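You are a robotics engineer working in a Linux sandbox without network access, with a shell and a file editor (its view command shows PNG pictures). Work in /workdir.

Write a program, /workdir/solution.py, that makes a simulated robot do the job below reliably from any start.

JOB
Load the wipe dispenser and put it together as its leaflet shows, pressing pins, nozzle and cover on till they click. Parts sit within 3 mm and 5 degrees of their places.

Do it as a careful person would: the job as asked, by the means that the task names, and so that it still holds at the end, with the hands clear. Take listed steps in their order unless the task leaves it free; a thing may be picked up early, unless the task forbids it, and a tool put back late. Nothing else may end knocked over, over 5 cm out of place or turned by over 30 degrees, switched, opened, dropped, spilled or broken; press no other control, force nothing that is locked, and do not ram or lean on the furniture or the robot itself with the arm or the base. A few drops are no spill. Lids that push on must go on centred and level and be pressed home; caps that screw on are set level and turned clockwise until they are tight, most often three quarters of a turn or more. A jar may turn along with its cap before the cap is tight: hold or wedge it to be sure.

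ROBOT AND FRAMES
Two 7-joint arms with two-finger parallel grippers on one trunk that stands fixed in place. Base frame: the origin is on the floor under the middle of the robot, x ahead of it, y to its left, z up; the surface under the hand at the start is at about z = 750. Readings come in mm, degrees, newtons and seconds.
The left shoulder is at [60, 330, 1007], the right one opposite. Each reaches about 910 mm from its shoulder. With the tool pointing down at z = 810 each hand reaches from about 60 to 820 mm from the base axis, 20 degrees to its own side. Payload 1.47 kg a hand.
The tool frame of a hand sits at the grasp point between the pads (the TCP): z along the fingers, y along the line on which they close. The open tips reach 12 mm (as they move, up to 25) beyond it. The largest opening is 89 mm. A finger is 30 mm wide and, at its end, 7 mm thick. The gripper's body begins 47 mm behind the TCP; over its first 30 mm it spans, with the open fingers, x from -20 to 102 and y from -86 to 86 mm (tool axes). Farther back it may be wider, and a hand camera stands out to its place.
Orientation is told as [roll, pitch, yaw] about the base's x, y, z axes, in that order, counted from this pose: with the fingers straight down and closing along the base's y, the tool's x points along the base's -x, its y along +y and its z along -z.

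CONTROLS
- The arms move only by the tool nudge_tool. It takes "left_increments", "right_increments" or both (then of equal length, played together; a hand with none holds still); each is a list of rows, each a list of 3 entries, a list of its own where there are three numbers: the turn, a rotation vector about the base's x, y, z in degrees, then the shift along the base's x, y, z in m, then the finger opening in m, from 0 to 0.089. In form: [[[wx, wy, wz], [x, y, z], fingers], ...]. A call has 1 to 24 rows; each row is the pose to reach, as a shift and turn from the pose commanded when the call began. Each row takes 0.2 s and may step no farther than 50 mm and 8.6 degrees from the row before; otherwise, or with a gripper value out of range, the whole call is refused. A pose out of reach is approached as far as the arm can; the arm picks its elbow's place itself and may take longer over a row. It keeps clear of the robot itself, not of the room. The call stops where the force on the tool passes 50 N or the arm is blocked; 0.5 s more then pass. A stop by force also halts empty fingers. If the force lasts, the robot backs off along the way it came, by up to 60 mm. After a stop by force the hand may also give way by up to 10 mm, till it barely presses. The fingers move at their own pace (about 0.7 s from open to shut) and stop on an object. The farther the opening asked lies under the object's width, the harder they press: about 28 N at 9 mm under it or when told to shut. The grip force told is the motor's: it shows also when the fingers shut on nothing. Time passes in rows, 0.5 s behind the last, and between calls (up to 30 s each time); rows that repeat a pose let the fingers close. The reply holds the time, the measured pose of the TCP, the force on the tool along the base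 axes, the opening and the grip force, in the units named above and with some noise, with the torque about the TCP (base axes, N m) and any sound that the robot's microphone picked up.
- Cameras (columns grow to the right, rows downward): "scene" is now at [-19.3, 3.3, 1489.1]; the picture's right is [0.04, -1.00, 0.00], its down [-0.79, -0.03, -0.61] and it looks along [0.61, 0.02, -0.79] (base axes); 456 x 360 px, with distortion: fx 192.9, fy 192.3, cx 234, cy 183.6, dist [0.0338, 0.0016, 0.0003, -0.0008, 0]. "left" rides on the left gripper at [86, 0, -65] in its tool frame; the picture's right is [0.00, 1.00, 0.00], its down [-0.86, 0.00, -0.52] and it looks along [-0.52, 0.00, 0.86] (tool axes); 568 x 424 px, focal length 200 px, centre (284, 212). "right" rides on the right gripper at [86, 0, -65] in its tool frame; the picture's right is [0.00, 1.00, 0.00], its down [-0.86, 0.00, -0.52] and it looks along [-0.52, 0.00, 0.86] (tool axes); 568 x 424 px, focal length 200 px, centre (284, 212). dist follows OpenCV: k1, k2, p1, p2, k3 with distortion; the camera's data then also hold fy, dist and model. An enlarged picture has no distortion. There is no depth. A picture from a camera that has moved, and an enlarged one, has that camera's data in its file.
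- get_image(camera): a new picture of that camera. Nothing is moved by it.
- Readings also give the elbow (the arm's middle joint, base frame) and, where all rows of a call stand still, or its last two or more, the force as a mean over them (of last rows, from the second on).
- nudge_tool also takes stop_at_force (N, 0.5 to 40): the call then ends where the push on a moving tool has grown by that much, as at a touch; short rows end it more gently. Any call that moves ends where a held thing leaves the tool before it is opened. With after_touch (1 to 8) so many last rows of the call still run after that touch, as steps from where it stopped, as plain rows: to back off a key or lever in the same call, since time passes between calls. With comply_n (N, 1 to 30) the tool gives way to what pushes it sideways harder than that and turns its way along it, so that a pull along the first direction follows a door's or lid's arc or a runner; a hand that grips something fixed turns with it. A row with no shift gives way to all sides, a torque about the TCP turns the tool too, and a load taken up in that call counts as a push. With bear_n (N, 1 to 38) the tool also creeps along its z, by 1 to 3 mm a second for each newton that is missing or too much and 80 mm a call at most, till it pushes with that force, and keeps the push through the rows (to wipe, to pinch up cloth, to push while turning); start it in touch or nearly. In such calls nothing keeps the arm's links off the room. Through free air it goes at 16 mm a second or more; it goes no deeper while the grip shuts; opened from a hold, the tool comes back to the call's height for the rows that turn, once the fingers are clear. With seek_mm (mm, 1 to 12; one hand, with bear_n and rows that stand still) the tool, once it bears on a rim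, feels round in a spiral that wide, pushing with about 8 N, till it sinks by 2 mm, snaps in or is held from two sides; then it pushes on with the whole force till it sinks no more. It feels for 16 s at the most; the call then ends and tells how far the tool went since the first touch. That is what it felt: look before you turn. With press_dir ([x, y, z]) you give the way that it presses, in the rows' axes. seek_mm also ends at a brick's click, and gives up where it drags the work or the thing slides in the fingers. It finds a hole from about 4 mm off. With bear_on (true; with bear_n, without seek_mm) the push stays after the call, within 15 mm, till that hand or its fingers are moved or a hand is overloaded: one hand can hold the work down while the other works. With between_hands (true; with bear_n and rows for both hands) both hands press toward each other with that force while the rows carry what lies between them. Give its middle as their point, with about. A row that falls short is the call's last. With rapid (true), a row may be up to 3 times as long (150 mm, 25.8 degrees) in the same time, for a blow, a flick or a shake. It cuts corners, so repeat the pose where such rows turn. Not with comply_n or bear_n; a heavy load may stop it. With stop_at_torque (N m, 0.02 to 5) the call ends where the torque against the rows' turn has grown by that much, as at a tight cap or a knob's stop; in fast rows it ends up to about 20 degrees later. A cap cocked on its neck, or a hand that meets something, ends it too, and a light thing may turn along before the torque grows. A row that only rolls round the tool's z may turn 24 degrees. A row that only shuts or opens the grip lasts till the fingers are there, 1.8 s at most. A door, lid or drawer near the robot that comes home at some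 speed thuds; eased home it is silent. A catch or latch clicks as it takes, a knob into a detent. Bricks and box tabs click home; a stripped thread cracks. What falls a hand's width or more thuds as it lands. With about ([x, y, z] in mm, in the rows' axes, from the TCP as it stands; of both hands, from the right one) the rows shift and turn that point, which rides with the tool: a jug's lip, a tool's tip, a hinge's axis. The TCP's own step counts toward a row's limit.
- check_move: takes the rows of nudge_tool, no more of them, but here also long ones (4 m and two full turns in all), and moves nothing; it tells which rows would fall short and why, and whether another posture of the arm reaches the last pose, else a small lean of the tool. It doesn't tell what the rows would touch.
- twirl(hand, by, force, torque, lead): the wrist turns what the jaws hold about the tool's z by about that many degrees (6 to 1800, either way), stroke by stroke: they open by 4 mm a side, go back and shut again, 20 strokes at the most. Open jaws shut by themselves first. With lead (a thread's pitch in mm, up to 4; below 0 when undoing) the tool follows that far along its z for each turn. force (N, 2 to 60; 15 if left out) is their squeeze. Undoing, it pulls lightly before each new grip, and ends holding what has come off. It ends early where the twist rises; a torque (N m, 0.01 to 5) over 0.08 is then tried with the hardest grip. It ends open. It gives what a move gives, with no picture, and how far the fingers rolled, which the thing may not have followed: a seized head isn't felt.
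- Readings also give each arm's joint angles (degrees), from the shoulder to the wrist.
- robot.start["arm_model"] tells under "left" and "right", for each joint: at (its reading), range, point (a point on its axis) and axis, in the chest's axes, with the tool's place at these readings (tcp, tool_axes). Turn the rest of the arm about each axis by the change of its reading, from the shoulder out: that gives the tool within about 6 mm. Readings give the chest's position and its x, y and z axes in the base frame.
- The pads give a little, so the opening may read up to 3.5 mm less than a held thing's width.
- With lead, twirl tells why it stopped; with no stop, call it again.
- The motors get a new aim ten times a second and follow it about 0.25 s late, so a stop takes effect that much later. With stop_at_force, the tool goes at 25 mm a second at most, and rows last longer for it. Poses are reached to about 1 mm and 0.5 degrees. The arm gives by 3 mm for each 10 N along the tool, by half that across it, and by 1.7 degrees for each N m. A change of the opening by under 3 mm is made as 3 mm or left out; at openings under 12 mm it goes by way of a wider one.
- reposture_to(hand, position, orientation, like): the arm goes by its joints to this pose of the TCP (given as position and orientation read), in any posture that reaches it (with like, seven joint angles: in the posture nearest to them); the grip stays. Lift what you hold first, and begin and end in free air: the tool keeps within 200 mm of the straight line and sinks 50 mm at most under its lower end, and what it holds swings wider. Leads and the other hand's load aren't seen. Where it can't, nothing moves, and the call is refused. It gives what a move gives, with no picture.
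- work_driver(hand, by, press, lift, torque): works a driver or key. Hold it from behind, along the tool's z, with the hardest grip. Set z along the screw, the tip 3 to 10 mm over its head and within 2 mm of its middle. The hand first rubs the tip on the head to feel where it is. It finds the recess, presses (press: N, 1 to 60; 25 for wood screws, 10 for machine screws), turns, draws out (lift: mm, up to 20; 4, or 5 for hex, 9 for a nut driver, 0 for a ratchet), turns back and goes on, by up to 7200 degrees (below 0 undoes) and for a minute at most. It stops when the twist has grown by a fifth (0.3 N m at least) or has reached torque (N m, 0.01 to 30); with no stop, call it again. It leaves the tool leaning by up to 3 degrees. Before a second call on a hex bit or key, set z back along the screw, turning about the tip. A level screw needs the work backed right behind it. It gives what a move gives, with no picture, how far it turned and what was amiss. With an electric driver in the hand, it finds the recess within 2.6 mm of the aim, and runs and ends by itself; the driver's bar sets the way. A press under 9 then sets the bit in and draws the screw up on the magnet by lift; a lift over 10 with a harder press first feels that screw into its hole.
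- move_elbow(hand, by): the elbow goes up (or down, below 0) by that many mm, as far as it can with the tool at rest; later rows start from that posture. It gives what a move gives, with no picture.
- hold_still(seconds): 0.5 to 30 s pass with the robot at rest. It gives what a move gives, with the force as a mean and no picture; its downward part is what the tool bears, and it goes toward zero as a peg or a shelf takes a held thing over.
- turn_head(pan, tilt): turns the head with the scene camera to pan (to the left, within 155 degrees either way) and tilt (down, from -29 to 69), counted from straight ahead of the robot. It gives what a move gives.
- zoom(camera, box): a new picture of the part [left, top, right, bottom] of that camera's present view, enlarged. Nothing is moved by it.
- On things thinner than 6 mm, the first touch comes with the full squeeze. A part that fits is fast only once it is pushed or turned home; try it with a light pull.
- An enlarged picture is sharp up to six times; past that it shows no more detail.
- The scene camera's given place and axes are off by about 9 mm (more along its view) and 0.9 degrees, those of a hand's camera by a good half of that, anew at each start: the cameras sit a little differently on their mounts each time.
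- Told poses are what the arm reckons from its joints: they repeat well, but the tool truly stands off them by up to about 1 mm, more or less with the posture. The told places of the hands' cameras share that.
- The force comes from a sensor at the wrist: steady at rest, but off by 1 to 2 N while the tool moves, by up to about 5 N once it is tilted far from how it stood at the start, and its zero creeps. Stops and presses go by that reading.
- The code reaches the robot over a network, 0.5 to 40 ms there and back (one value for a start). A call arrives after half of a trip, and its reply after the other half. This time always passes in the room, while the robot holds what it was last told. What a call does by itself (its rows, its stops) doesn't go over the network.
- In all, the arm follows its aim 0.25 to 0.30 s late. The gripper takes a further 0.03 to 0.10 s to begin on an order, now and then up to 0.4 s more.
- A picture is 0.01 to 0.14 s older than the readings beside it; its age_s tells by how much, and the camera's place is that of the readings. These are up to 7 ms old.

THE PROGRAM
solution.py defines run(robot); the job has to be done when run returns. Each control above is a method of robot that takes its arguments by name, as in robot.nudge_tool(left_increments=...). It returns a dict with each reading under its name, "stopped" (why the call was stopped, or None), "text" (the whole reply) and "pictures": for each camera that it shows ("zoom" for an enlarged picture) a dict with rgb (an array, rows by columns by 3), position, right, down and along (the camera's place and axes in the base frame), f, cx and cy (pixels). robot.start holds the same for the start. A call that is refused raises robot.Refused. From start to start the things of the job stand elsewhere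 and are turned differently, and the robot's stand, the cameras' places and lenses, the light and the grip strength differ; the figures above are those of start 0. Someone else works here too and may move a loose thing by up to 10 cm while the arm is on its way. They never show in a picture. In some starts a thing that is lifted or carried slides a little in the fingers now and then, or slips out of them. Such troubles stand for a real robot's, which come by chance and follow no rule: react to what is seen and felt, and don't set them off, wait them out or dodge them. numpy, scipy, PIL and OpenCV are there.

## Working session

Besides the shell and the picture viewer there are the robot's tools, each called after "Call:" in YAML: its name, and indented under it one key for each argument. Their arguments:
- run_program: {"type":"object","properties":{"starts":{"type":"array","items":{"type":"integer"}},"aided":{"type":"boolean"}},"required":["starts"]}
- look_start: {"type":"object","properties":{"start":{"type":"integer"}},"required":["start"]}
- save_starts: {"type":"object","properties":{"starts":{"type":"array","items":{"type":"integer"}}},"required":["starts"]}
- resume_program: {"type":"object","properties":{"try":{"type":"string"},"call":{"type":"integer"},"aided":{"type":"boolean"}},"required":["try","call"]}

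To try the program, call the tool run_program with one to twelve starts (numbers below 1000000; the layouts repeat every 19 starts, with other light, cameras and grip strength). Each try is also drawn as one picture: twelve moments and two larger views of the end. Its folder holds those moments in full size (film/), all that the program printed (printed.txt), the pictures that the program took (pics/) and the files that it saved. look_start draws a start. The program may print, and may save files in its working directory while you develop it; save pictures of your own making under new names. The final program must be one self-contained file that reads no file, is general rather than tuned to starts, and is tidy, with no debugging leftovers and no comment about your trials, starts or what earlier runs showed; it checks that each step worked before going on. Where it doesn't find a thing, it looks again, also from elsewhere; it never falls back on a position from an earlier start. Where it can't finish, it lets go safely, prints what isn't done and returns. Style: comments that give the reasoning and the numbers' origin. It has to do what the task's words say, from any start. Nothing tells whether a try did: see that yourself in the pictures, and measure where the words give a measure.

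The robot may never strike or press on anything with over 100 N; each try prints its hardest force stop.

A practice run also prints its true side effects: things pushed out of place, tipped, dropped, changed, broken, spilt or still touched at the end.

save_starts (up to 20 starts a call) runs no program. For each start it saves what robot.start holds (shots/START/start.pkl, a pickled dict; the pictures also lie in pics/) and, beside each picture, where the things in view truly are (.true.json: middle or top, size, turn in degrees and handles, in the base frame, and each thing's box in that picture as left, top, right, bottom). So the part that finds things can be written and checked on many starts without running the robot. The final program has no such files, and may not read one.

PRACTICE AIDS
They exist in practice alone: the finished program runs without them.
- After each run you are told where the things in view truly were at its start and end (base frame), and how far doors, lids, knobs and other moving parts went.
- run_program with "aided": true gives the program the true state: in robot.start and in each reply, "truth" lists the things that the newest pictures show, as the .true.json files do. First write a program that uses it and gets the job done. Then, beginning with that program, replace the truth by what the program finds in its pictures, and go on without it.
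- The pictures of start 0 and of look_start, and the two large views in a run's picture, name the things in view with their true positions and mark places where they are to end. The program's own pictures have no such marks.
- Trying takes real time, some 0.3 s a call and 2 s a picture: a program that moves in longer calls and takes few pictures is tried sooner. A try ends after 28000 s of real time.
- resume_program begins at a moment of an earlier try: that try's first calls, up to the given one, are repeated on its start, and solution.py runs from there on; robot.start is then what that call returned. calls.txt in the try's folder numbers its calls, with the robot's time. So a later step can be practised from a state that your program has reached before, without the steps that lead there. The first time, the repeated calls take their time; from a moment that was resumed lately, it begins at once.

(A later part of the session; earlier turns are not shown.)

Call:
run_program:
  starts: [0]
  aided: true

```text
start 0: the program ran to its end; ended at 15 s after 27 calls; force stops 0; side effects: none; picture: runs/004_start0/film.png
truly, at the start (base frame, mm): moisture pad middle [660.0, 225.0, 775.0], turned -90.0 degrees; wipe refill middle [567.0, 189.0, 770.0], turned 68.0 degrees; wipe refill middle [461.0, 248.0, 770.0], turned 91.0 degrees; weight plate middle [447.0, 62.0, 769.0], turned -80.0 degrees; side window middle [555.0, 376.0, 792.0], turned 0.0 degrees; side window middle [555.0, 336.0, 792.0], turned 0.0 degrees; dispenser lid middle [665.0, -280.0, 773.0], turned 127.0 degrees; corner pin middle [585.0, -122.0, 770.0], turned 21.0 degrees; corner pin middle [492.0, -208.0, 770.0], turned -105.0 degrees; corner pin middle [460.0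, -155.0, 770.0], turned 113.0 degrees; corner pin middle [485.0, -95.0, 770.0], turned 27.0 degrees; nozzle middle [398.0, -121.0, 770.0], turned 172.0 degrees; nozzle cover middle [488.0, -286.0, 775.0], turned -179.0 degrees; dispenser case middle [600.0, 10.0, 798.0], turned -90.0 degrees; dispenser parts board middle [555.0, 10.0, 764.0], turned -90.0 degrees
truly, at the end (base frame, mm): moisture pad middle [660.0, 225.0, 775.0], turned -90.0 degrees; wipe refill middle [567.0, 189.0, 770.0], turned 68.0 degrees; wipe refill middle [461.0, 248.0, 770.0], turned 91.0 degrees; weight plate middle [447.0, 62.0, 769.0], turned -80.0 degrees; side window middle [555.0, 376.0, 792.0], turned 0.0 degrees; side window middle [555.0, 336.0, 792.0], turned 0.0 degrees; dispenser lid middle [665.0, -280.0, 773.0], turned 127.0 degrees; corner pin middle [585.0, -122.0, 770.0], turned 21.0 degrees; corner pin middle [492.0, -208.0, 770.0], turned -105.0 degrees; corner pin middle [460.0, -155.0, 770.0], turned 113.0 degrees; corner pin middle [485.0, -95.0, 770.0], turned 27.0 degrees; nozzle middle [398.0, -121.0, 770.0], turned 172.0 degrees; nozzle cover middle [488.0, -286.0, 775.0], turned -179.0 degrees; wet wipe middle [829.0, -236.0, 759.0], its own corners [[840.0, -217.0, 756.0], [875.0, -194.0, 753.0], [780.0, -283.0, 772.0], [788.0, -295.0, 750.0]], 27% lying open; navy bottle lid middle [945.0, -316.0, 922.0], turned to -0.0 degrees (shut 0.0, open 150.0); navy bottle middle [945.0, -316.0, 834.0], turned -86.0 degrees
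truly, parts that move: navy bottle lid turns from 0 (shut) to 150 (open) degrees: -0 at the start, -0 to -0 on the way, -0 at the end
right [399.4, -350.6, 999.1] [0.0, 0.1, 0.2] None [54.6, -41.0, -45.7, 135.1, -28.7, 77.9, -156.8]
left [589.7, 49.8, 980.3] [0.1, -39.7, 0.0] None [43.1, 6.9, -12.7, 119.5, -45.2, 25.5, -112.4]
left [560.7, 9.9, 930.2] [-0.2, -0.2, 0.0] None [33.5, 25.5, -1.2, 89.1, 0.7, 65.1, -147.8]
left [559.3, 300.9, 899.6] [-0.2, -0.3, 0.1] None [-3.0, 9.9, 6.6, 116.6, -1.2, 53.3, -175.7]
left [499.8, 299.6, 999.7] [0.3, -0.1, 0.1] None [-83.9, 42.5, 108.1, 115.9, -40.7, 82.4, -143.3]
right [521.4, -180.9, 880.5] [-0.1, -0.1, -0.3] None [74.1, 16.6, -59.1, 120.7, 18.0, 51.9, -174.9]
right [679.6, -278.6, 880.1] [0.3, 0.2, 0.0] None [3.9, 34.1, 1.0, 83.9, -0.3, 62.1, -175.1]
```

```bash
cd /workdir; ls runs/004_start0/pics | grep png; cat > mont.py <<'EOF'
import sys,cv2,numpy as np
def mont(files,out,cols=2,rot=False,scale=1):
    ims=[cv2.imread(f) for f in files]
    h=max(i.shape[0] for i in ims); w=max(i.shape[1] for i in ims)
    res=[]
    for f,i in zip(files,ims):
        if rot: i=i[::-1,::-1].copy()
        c=np.zeros((h,w,3),np.uint8); c[:i.shape[0],:i.shape[1]]=i
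        cv2.putText(c,f.split('/')[-1],(4,14),0,0.45,(0,255,255),1)
        res.append(c)
    while len(res)%cols: res.append(np.zeros((h,w,3),np.uint8))
    m=np.vstack([np.hstack(res[i:i+cols]) for i in range(0,len(res),cols)])
    if scale!=1: m=cv2.resize(m,None,fx=scale,fy=scale,interpolation=cv2.INTER_AREA if scale<1 else cv2.INTER_CUBIC)
    cv2.imwrite(out,m)
if __name__=='__main__':
    a=sys.argv[1:]; rot='-r' in a; a=[x for x in a if x!='-r']
    mont(a[3:],a[0],int(a[1]),rot,float(a[2]))
EOF
cd runs/004_start0/pics; python3 /workdir/mont.py /workdir/pics/m1.png 2 1 -r 004_zoom.png 005_zoom.png 006_zoom.png 007_zoom.png 008_zoom.png 009_zoom.png;  python3 /workdir/mont.py /workdir/pics/m2.png 2 1 -r 011_zoom.png 012_zoom.png 013_zoom.png 015_zoom.png 016_zoom.png 017_zoom.png; python3 /workdir/mont.py /workdir/pics/m3.png 3 1 -r 02[0-7]_zoom.png
```

```text
000_left.png
000_right.png
000_scene.png
003_zoom.png
004_zoom.png
005_zoom.png
006_zoom.png
007_zoom.png
008_zoom.png
009_zoom.png
012_zoom.png
013_zoom.png
014_zoom.png
016_zoom.png
017_zoom.png
018_zoom.png
022_zoom.png
023_zoom.png
024_zoom.png
025_zoom.png
026_zoom.png
028_zoom.png
029_zoom.png[ WARN:0@0.006] global loadsave.cpp:275 findDecoder imread_('011_zoom.png'): can't open/read file: check file path/integrity
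[ WARN:0@0.018] global loadsave.cpp:275 findDecoder imread_('015_zoom.png'): can't open/read file: check file path/integrity
Traceback (most recent call last):
  File "/workdir/mont.py", line 17, in <module>
    mont(a[3:],a[0],int(a[1]),rot,float(a[2]))
    ~~~~^^^^^^^^^^^^^^^^^^^^^^^^^^^^^^^^^^^^^^
  File "/workdir/mont.py", line 4, in mont
    h=max(i.shape[0] for i in ims); w=max(i.shape[1] for i in ims)
  File "/workdir/mont.py", line 4, in <genexpr>
    h=max(i.shape[0] for i in ims); w=max(i.shape[1] for i in ims)
          ^^^^^^^
AttributeError: 'NoneType' object has no attribute 'shape'
```

View /workdir/pics/m1.png

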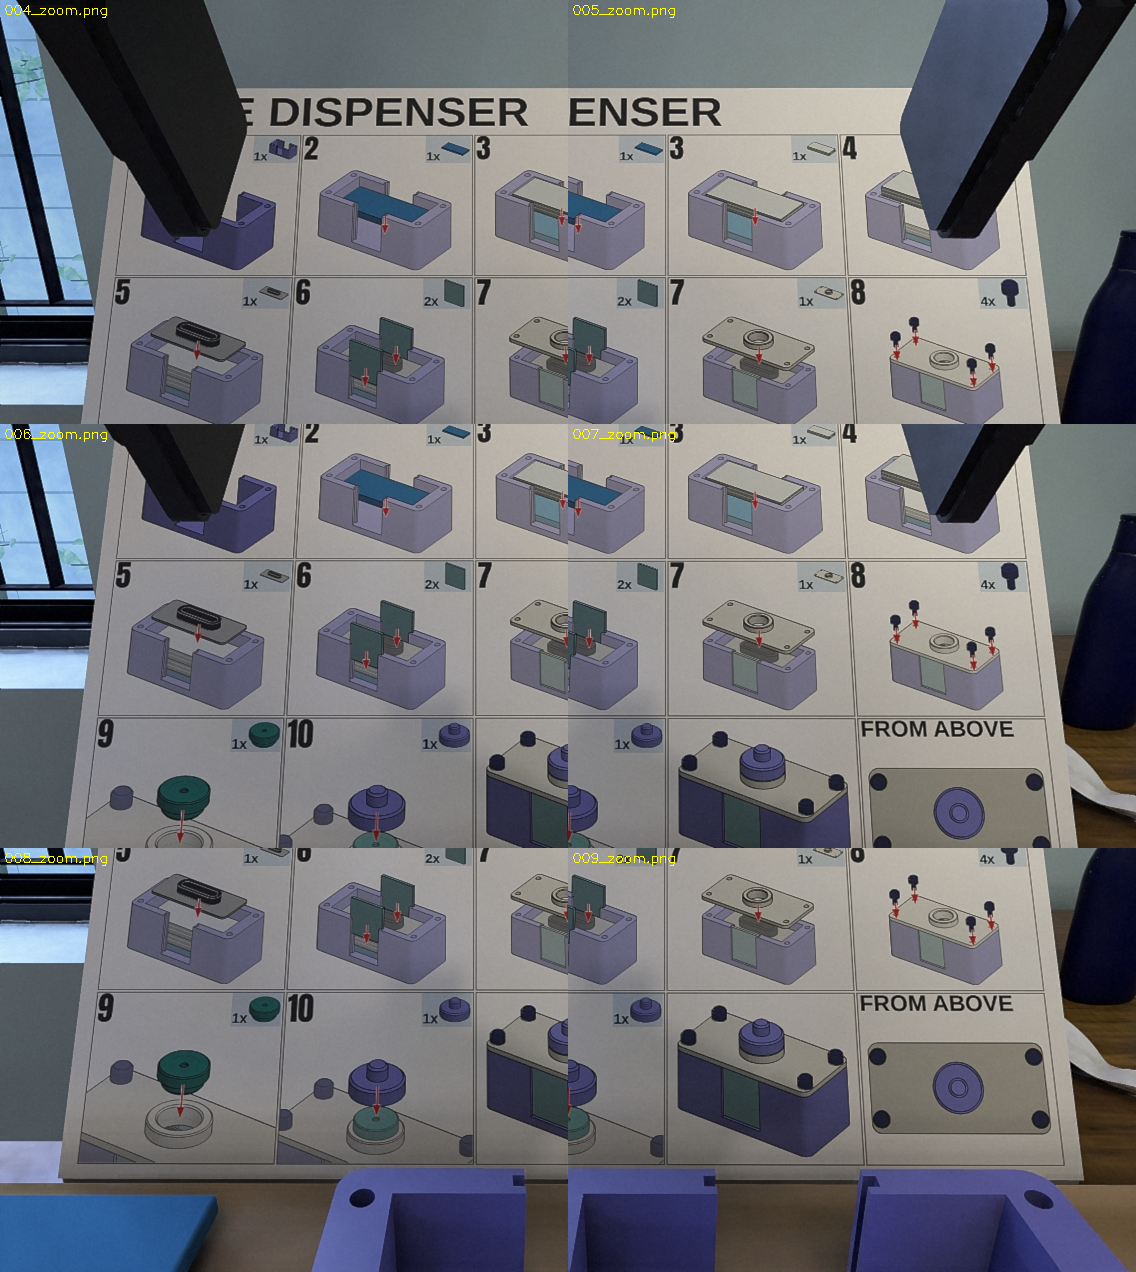

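View /workdir/pics/m2.png

```text
The path /workdir/pics/m2.png does not exist. Please provide a valid path.
```

View /workdir/pics/m3.png

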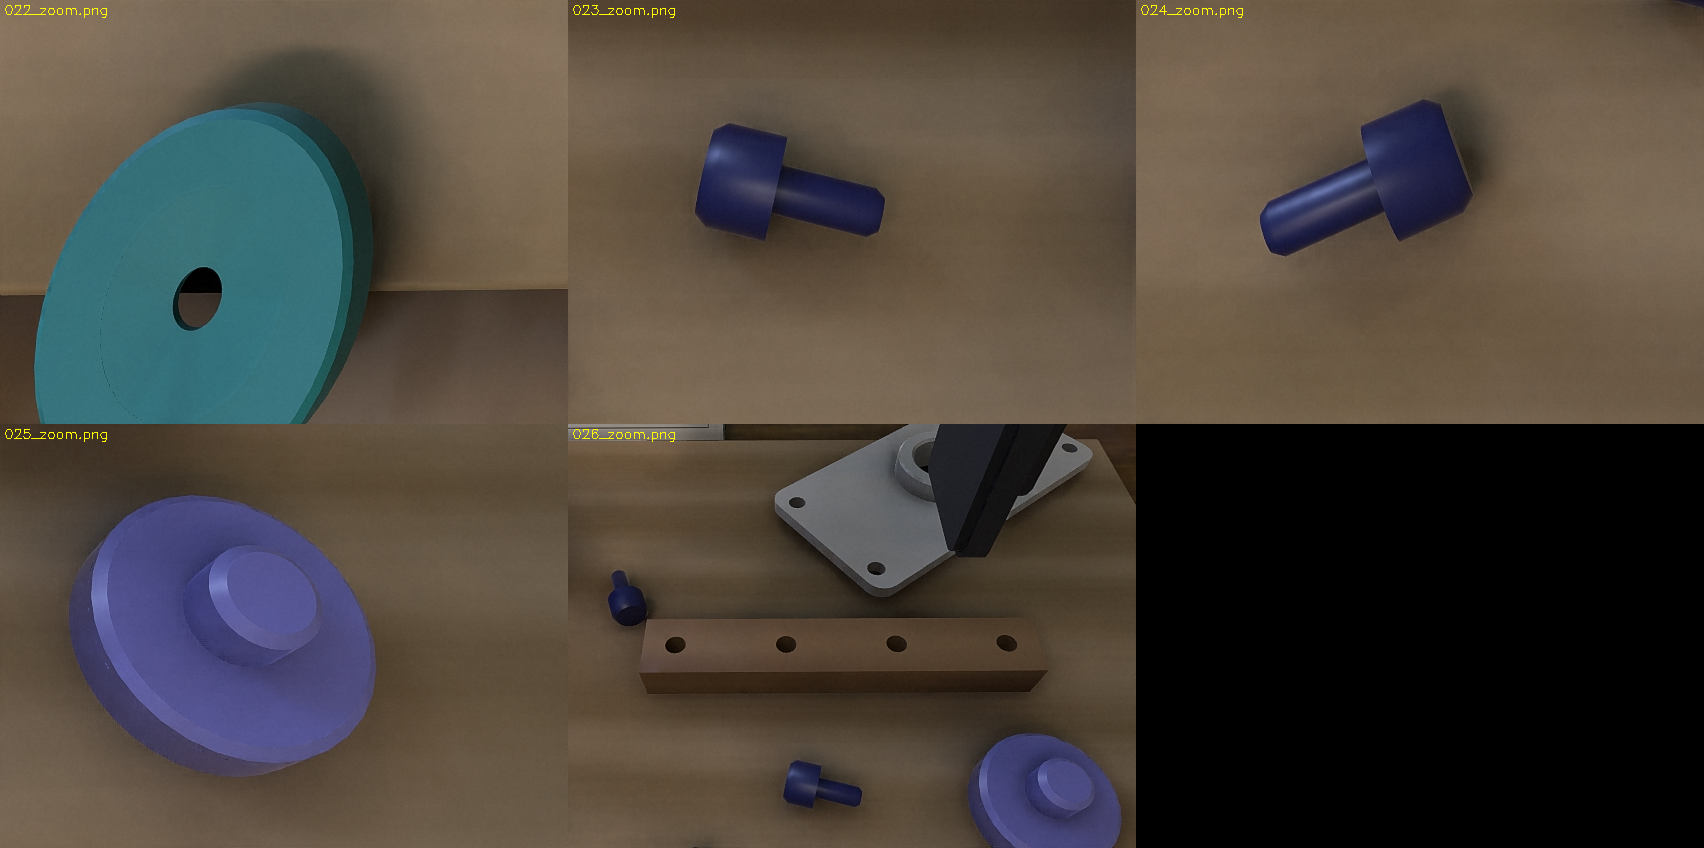

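```bash
cd /workdir/runs/004_start0/pics; python3 /workdir/mont.py /workdir/pics/m2.png 3 1 -r 012_zoom.png 013_zoom.png 014_zoom.png 016_zoom.png 017_zoom.png 018_zoom.png 028_zoom.png 029_zoom.png; cat ../calls.txt
```

```text
1 1.8 s nudge_tool
2 3.8 s nudge_tool
3 3.8 s zoom
4 3.9 s zoom
5 3.9 s zoom
6 4.0 s zoom
7 4.0 s zoom
8 4.1 s zoom
9 4.1 s zoom
10 5.7 s nudge_tool
11 5.7 s zoom
12 5.8 s zoom
13 5.8 s zoom
14 8.2 s nudge_tool
15 8.2 s zoom
16 8.3 s zoom
17 8.3 s zoom
18 11.2 s nudge_tool
19 13.2 s nudge_tool
20 13.2 s zoom
21 13.3 s zoom
22 13.3 s zoom
23 13.4 s zoom
24 13.4 s zoom
25 15.0 s nudge_tool
26 15.0 s zoom
27 15.1 s zoom
```

View /workdir/pics/m2.png

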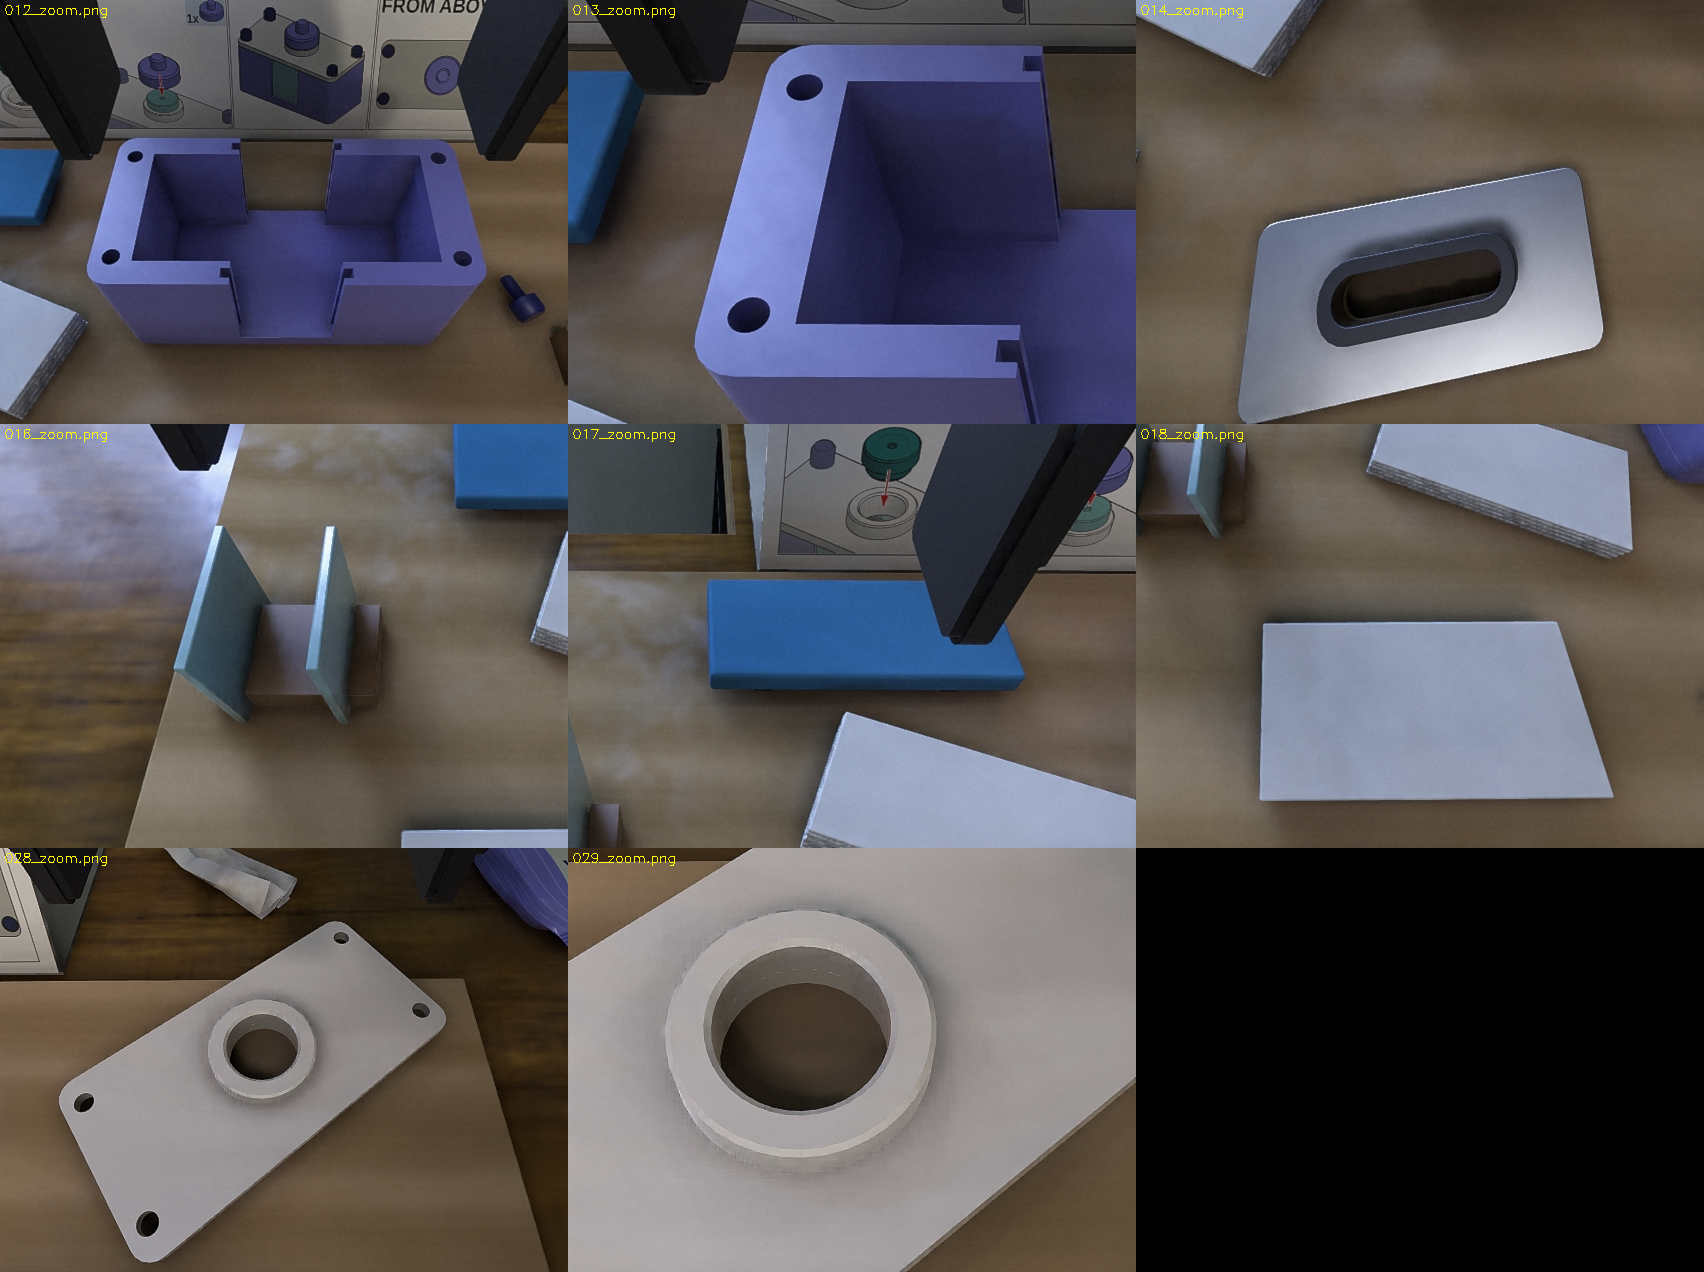

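View /workdir/runs/004_start0/film.png

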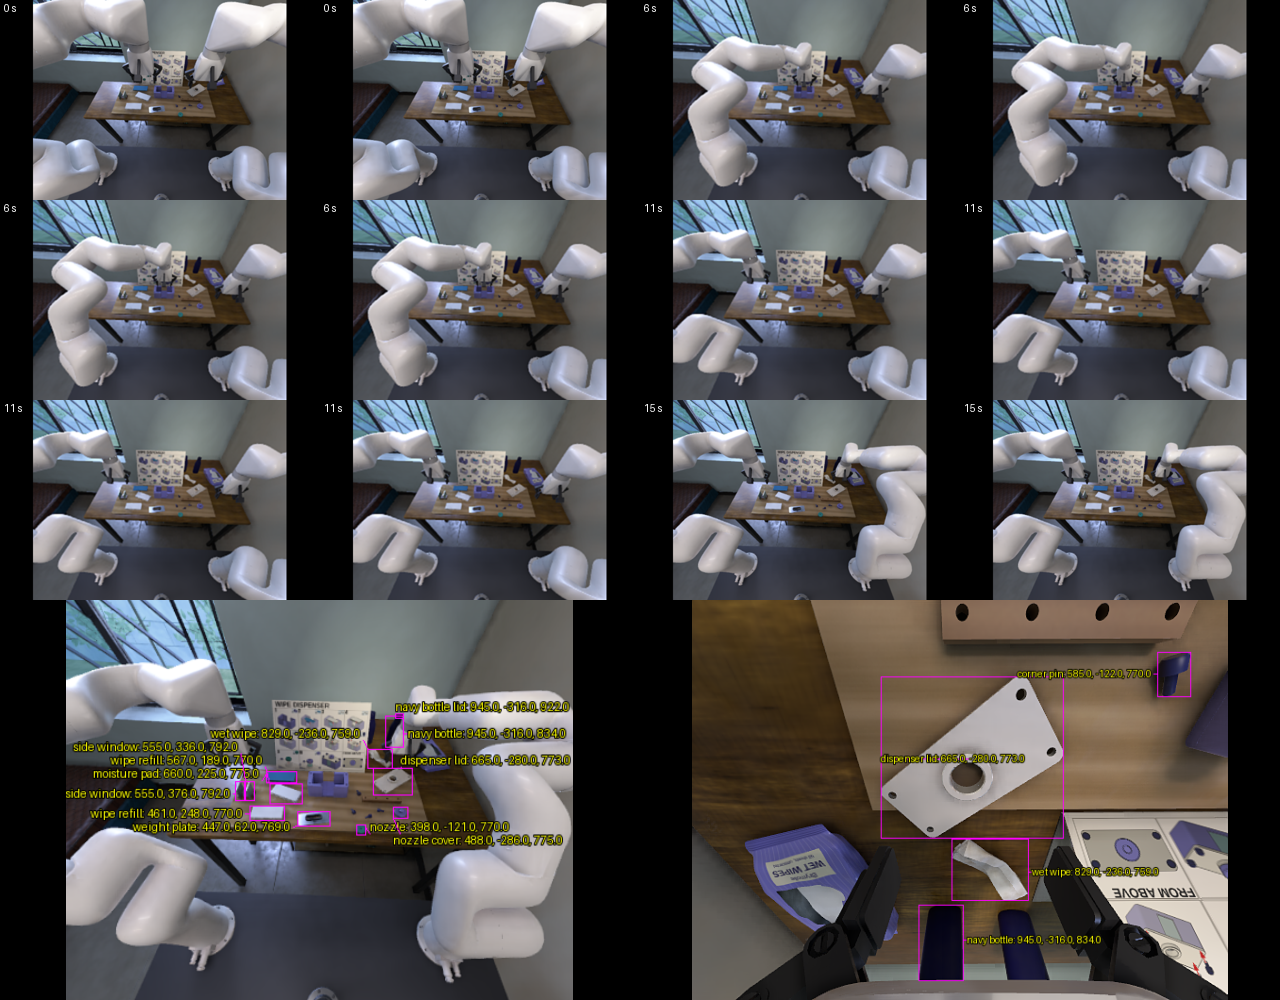

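```bash
cd /workdir; python3 - <<'EOF'
import pickle,cv2,numpy as np
ims=[]
for i in range(19):
    s=pickle.load(open(f'shots/{i}/start.pkl','rb'))
    im=s['pictures']['left']['rgb'][::-1,::-1,::-1].copy()[100:400]
    cv2.putText(im,str(i),(4,14),0,0.5,(0,255,255),1)
    ims.append(im)
ims.append(ims[0]*0); ims.append(ims[0]*0)
m=np.vstack([np.hstack(ims[i:i+3]) for i in range(0,21,3)])
cv2.imwrite('pics/m1.png',m)
EOF
```

```text
(no output)
```

View /workdir/pics/m1.png

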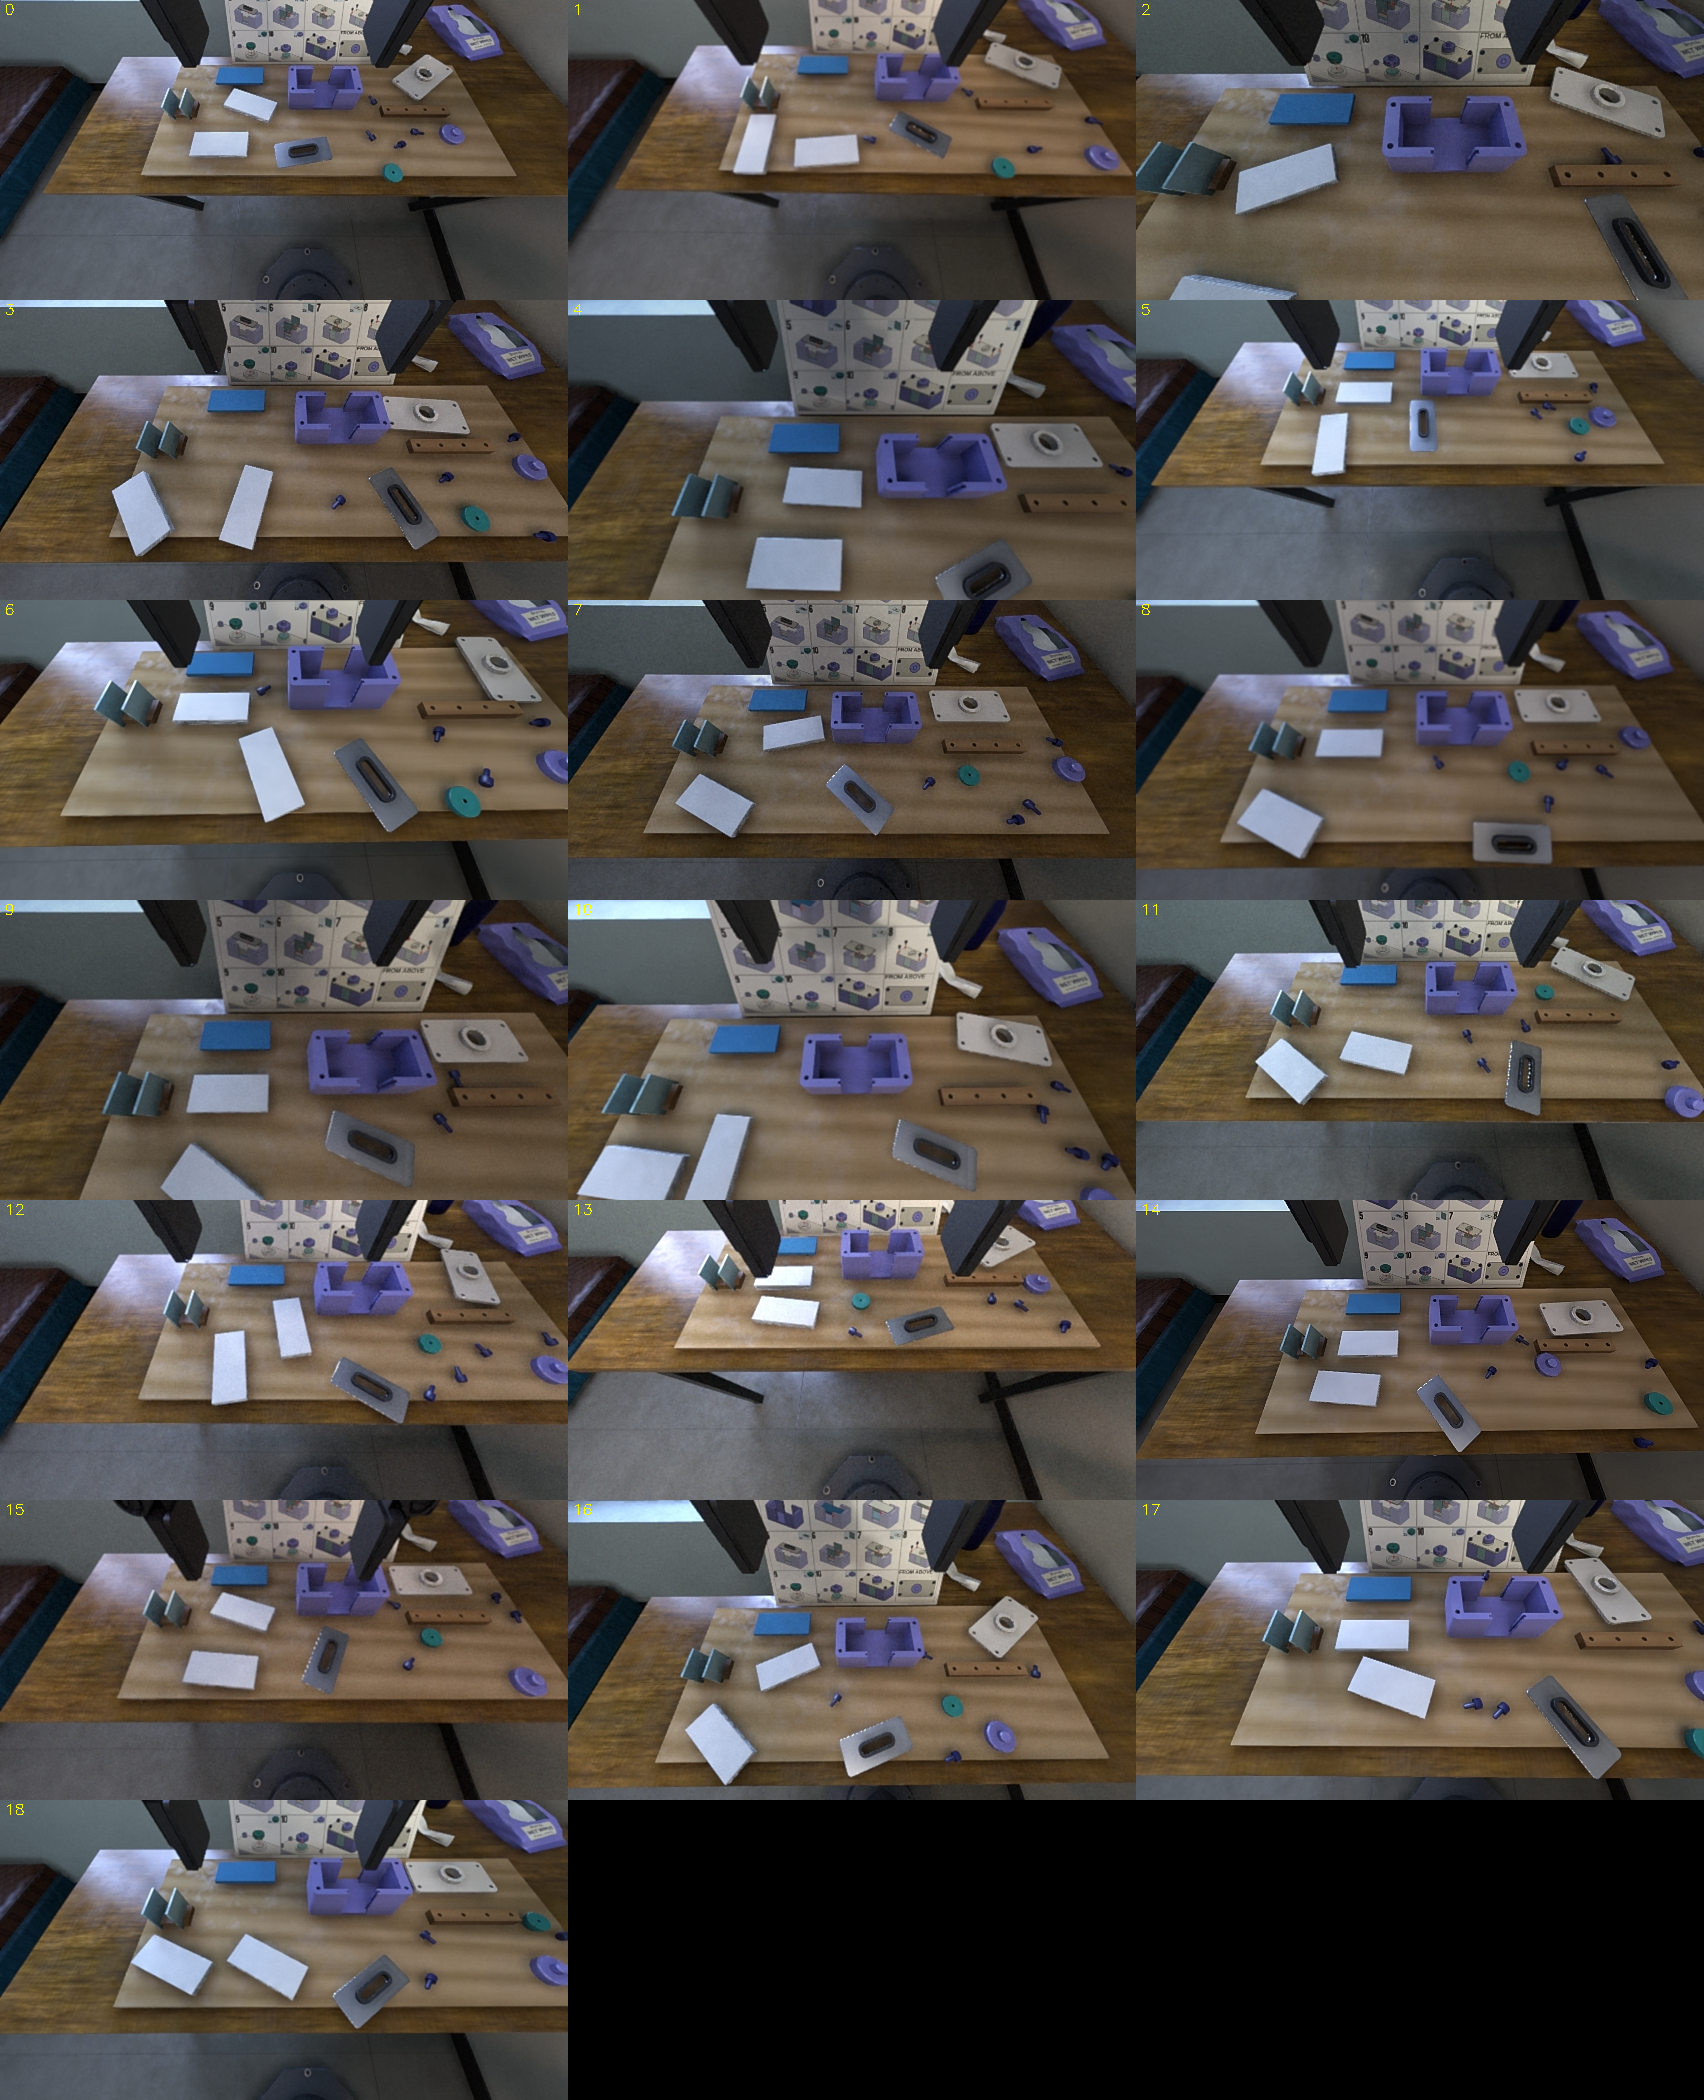

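```bash
cd /workdir; cat > lib0.py <<'EOF'
import numpy as np, cv2, pickle
from scipy.spatial.transform import Rotation as Rot
R0=np.diag([-1.,1,-1])
def Rm(rpy): return Rot.from_euler('xyz',rpy,degrees=True).as_matrix()
def proj(pic,P):
    d=np.array(P,float)-pic['position']
    z=d@pic['along']
    return np.stack([pic['cx']+pic['f']*(d@pic['right'])/z,pic['cy']+pic['f']*(d@pic['down'])/z],-1)
class A:
    def __init__(s,robot):
        s.r=robot; s.last=robot.start; s.n=0; s.pics=[]
        s.g={h:s.last[h+'_grip_width']/1000 for h in('left','right')}
    def show(s,hand,tag=''):
        l=s.last
        print(tag,hand,l[hand+'_position'],l[hand+'_orientation'],'F',l[hand+'_wrist_force'],'w',l[hand+'_grip_width'],l[hand+'_gripper_force'],l['stopped'],np.round(l[hand+'_joint angles']).astype(int).tolist(),l.get('sound') or '')
    def go(s,hand,p,rpy,g=None,step=40,hold=2,quiet=False,**kw):
        if g is not None: s.g[hand]=g/1000
        g=min(s.g[hand],0.089)
        p0=np.array(s.last[hand+'_position']); Ra=Rm(s.last[hand+'_orientation'])
        w=Rot.from_matrix(Rm(rpy)@Ra.T).as_rotvec(degrees=True); d=np.array(p)-p0
        n=int(max(1,np.ceil(np.linalg.norm(d)/step),np.ceil(np.linalg.norm(w)/8)))
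        rows=[[list(w*(i+1)/n),list(d*(i+1)/n/1000),g] for i in range(n)]
        rows=(rows+[rows[-1]]*hold)[:24]
        s.last=s.r.nudge_tool(**{hand+'_increments':rows},**kw)
        if not quiet: s.show(hand)
    def grip(s,hand,g):
        s.g[hand]=g/1000
        s.last=s.r.nudge_tool(**{hand+'_increments':[[[0,0,0],[0,0,0],g/1000]]*4}); s.show(hand,'grip')
    def cam(s,hand):
        p=np.array(s.last[hand+'_position']); R=Rm(s.last[hand+'_orientation'])@R0
        return dict(position=p+R@[86,0,-65],right=R@[0,1,0],down=R@[-.8552,0,-.5183],along=R@[-.5183,0,.8552],f=200,cx=284,cy=212)
    def aim(s,hand,P,dist,rpy,g=None):
        R=Rm(rpy)@R0
        s.go(hand,np.array(P)-dist*(R@[-.5183,0,.8552])-R@[86,0,-65],rpy,g,hold=3)
    def zoom(s,hand,P,k=6,tag=''):
        u,v=proj(s.cam(hand),P); w,h=568/k,424/k
        l=min(max(u-w/2,0),568-w); t=min(max(v-h/2,0),424-h)
        r=s.r.zoom(camera=hand,box=[l,t,l+w,t+h])
        p=dict(r['pictures']['zoom']); p['hand']=hand; p['tag']=tag; p['box']=[l,t,l+w,t+h]
        p['state']={k:v for k,v in s.last.items() if k not in('pictures','text','arm_model')}
        s.pics.append(p)
        return p
    def save(s): pickle.dump(s.pics,open('shots.pkl','wb'))
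EOF
cat lib0.py > solution.py; cat >> solution.py <<'EOF'
def run(robot):
    a=A(robot)
    C=[600,10,834]
    a.go('left',[400,350,1000],[0,0,0])
    for rpy,d in (([0,0,0],230),([0,20,0],230),([0,10,45],230),([0,10,-45],230),([0,10,80],230),([20,10,0],300),([0,-15,0],260)):
        a.aim('right',C,d,rpy); a.zoom('right',C,d/100,'case')
    a.go('right',[420,-230,900],[0,0,0])
    for g in (89,70,55,40,25,12,0):
        a.go('right',[420,-230,795],[0,0,0],g,hold=4,quiet=True)
        a.go('right',[420,-230,765],[0,0,0],g,step=2,stop_at_force=3)
        a.last=robot.hold_still(seconds=0.6); a.show('right','held')
    print(a.last['text'])
    a.go('right',[420,-130,950],[0,0,0],89)
    a.go('left',[420,200,950],[0,0,0])
    a.go('left',[420,200,950],[0,0,-90])
    a.go('left',[420,200,1000],[-59,0,0]) if 0 else None
    a.go('left',[420,200,1000],[0,-59,-90])
    for g in (89,50,16):
        a.grip('right',g)
        a.zoom('left',[420,-130,1040],1.5,'grip_side')
    a.zoom('left',[420,-130,960],5,'grip_side')
    a.go('right',[420,-130,950],[0,0,90],89)
    for g in (89,50,16):
        a.grip('right',g)
        a.zoom('left',[420,-130,1030],2,'grip_back')
    a.zoom('left',[420,-130,960],5,'grip_back')
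    a.save()
EOF
```

```text
(no output)
```

Call:
run_program:
  starts: [0]
  aided: true

```text
start 0: the program ran to its end; ended at 77 s after 56 calls; force stops 0; side effects: none; picture: runs/005_start0/film.png
truly, at the start (base frame, mm): moisture pad middle [660.0, 225.0, 775.0], turned -90.0 degrees; wipe refill middle [567.0, 189.0, 770.0], turned 68.0 degrees; wipe refill middle [461.0, 248.0, 770.0], turned 91.0 degrees; weight plate middle [447.0, 62.0, 769.0], turned -80.0 degrees; side window middle [555.0, 376.0, 792.0], turned 0.0 degrees; side window middle [555.0, 336.0, 792.0], turned 0.0 degrees; dispenser lid middle [665.0, -280.0, 773.0], turned 127.0 degrees; corner pin middle [585.0, -122.0, 770.0], turned 21.0 degrees; corner pin middle [492.0, -208.0, 770.0], turned -105.0 degrees; corner pin middle [460.0, -155.0, 770.0], turned 113.0 degrees; corner pin middle [485.0, -95.0, 770.0], turned 27.0 degrees; nozzle middle [398.0, -121.0, 770.0], turned 172.0 degrees; nozzle cover middle [488.0, -286.0, 775.0], turned -179.0 degrees; dispenser case middle [600.0, 10.0, 798.0], turned -90.0 degrees; dispenser parts board middle [555.0, 10.0, 764.0], turned -90.0 degrees
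truly, at the end (base frame, mm): moisture pad middle [660.0, 225.0, 775.0], turned -90.0 degrees; wipe refill middle [567.0, 189.0, 770.0], turned 68.0 degrees; wipe refill middle [461.0, 248.0, 770.0], turned 91.0 degrees; weight plate middle [447.0, 62.0, 769.0], turned -80.0 degrees; side window middle [555.0, 375.0, 792.0], turned 0.0 degrees; side window middle [555.0, 335.0, 792.0], turned 0.0 degrees; dispenser lid middle [665.0, -280.0, 773.0], turned 127.0 degrees; corner pin middle [586.0, -124.0, 770.0], turned -69.0 degrees; corner pin middle [490.0, -207.0, 770.0], turned 165.0 degrees; corner pin middle [458.0, -156.0, 770.0], turned -157.0 degrees; corner pin middle [486.0, -97.0, 770.0], turned -63.0 degrees; nozzle middle [398.0, -121.0, 770.0], turned 172.0 degrees; nozzle cover middle [488.0, -286.0, 775.0], turned -179.0 degrees; dispenser parts board middle [555.0, 10.0, 764.0], turned -90.0 degrees; dispenser case middle [600.0, 10.0, 798.0], turned -90.0 degrees; dispenser leaflet middle [821.0, 50.0, 883.0], turned -90.0 degrees
 on the tool changed by as much as was asked; the commanded pose now lies on the row's line, as far along as the tool got [-68, 94, 96, 140, -88, 97, -109] 
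held right [416.1, -207.2, 787.0] [0.2, 0.5, 1.2] F [-0.1, -0.1, 0.3] w 0.0 22.9 None [-68, 94, 96, 140, -88, 97, -109] 
time_s: 55.1
left_position: [400.3, 349.8, 999.7]
left_orientation: [0.0, 0.0, 0.0]
left_wrist_force: [0.0, -0.5, -0.1]
left_mean force: [-0.17, -0.45, -0.14]
left_ft_torque: [0.09, 0.0, 0.0]
left_grip_width: 88.9
left_gripper_force: 0.0
left_joint angles: [36.8, -32.4, -33.2, 136.1, -17.9, 72.7, -166.6]
left_elbow: [-18.9, 425.0, 1278.1]
right_position: [416.1, -207.2, 787.0]
right_orientation: [0.2, 0.5, 1.2]
right_wrist_force: [-0.1, -0.1, 0.3]
right_mean force: [-0.13, -0.03, 0.33]
right_ft_torque: [-0.01, -0.03, -0.01]
right_grip_width: 0.0
right_gripper_force: 22.9
right_joint angles: [-67.7, 94.4, 95.7, 140.3, -87.8, 97.0, -108.6]
right_elbow: [219.1, -581.0, 990.2]
chest position: [-0.0, 0.0, 1007.0]
chest axes: [[1.0, 0.0, 0.0], [0.0, 1.0, 0.0], [0.0, 0.0, 1.0]]
head pan, tilt: [2.3, 52.2]
hardest press of base, trunk or arm so far: 60 N
stops so far: 10
 right [419.9, -129.1, 950.3] [-0.1, -0.1, -0.2] F [0.0, -0.2, 0.1] w 88.9 0.1 None [-48, 81, 116, 124, -68, 106, -99] 
 left [419.7, 199.6, 949.9] [0.0, 0.0, 0.0] F [-0.1, -0.7, 0.4] w 88.9 0.2 None [47, -17, -25, 136, -8, 60, -153] 
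 left [419.5, 200.5, 951.0] [-0.1, 0.0, -78.5] F [0.2, -0.4, -0.1] w 88.9 0.0 None [146, -116, -40, 126, -84, 144, -175] 
 left [419.5, 199.3, 951.4] [-0.2, -0.6, -78.6] F [0.3, -0.2, 0.2] w 88.9 0.0 None [146, -116, -40, 127, -84, 144, -175] 
grip right [419.8, -129.3, 950.1] [-0.1, -0.1, -0.2] F [0.1, -0.1, 0.0] w 88.9 0.1 None [-48, 81, 116, 124, -68, 106, -99] 
grip right [419.8, -129.3, 950.1] [-0.1, -0.1, -0.2] F [0.1, -0.1, 0.1] w 49.9 0.0 None [-48, 81, 116, 124, -68, 106, -99] 
grip right [419.8, -129.3, 950.1] [-0.1, -0.1, -0.2] F [0.2, -0.2, 0.0] w 16.1 0.0 None [-48, 81, 116, 124, -68, 106, -99] 
 right [419.5, -130.6, 948.5] [0.4, -0.3, 83.8] F [0.1, -0.2, -0.1] w 88.9 0.1 None [-23, 115, 139, 122, -89, 143, -175] 
grip right [419.4, -130.8, 948.4] [0.3, 0.3, 83.7] F [0.1, -0.3, 0.1] w 88.9 0.0 None [-23, 114, 138, 122, -89, 143, -175] 
grip right [419.4, -130.8, 948.4] [0.3, 0.3, 83.7] F [-0.1, -0.2, 0.2] w 49.5 0.0 None [-23, 114, 138, 122, -89, 143, -175] 
grip right [419.4, -130.8, 948.4] [0.3, 0.3, 83.7] F [0.0, -0.3, 0.1] w 15.6 0.0 None [-23, 114, 138, 122, -89, 143, -175]
```

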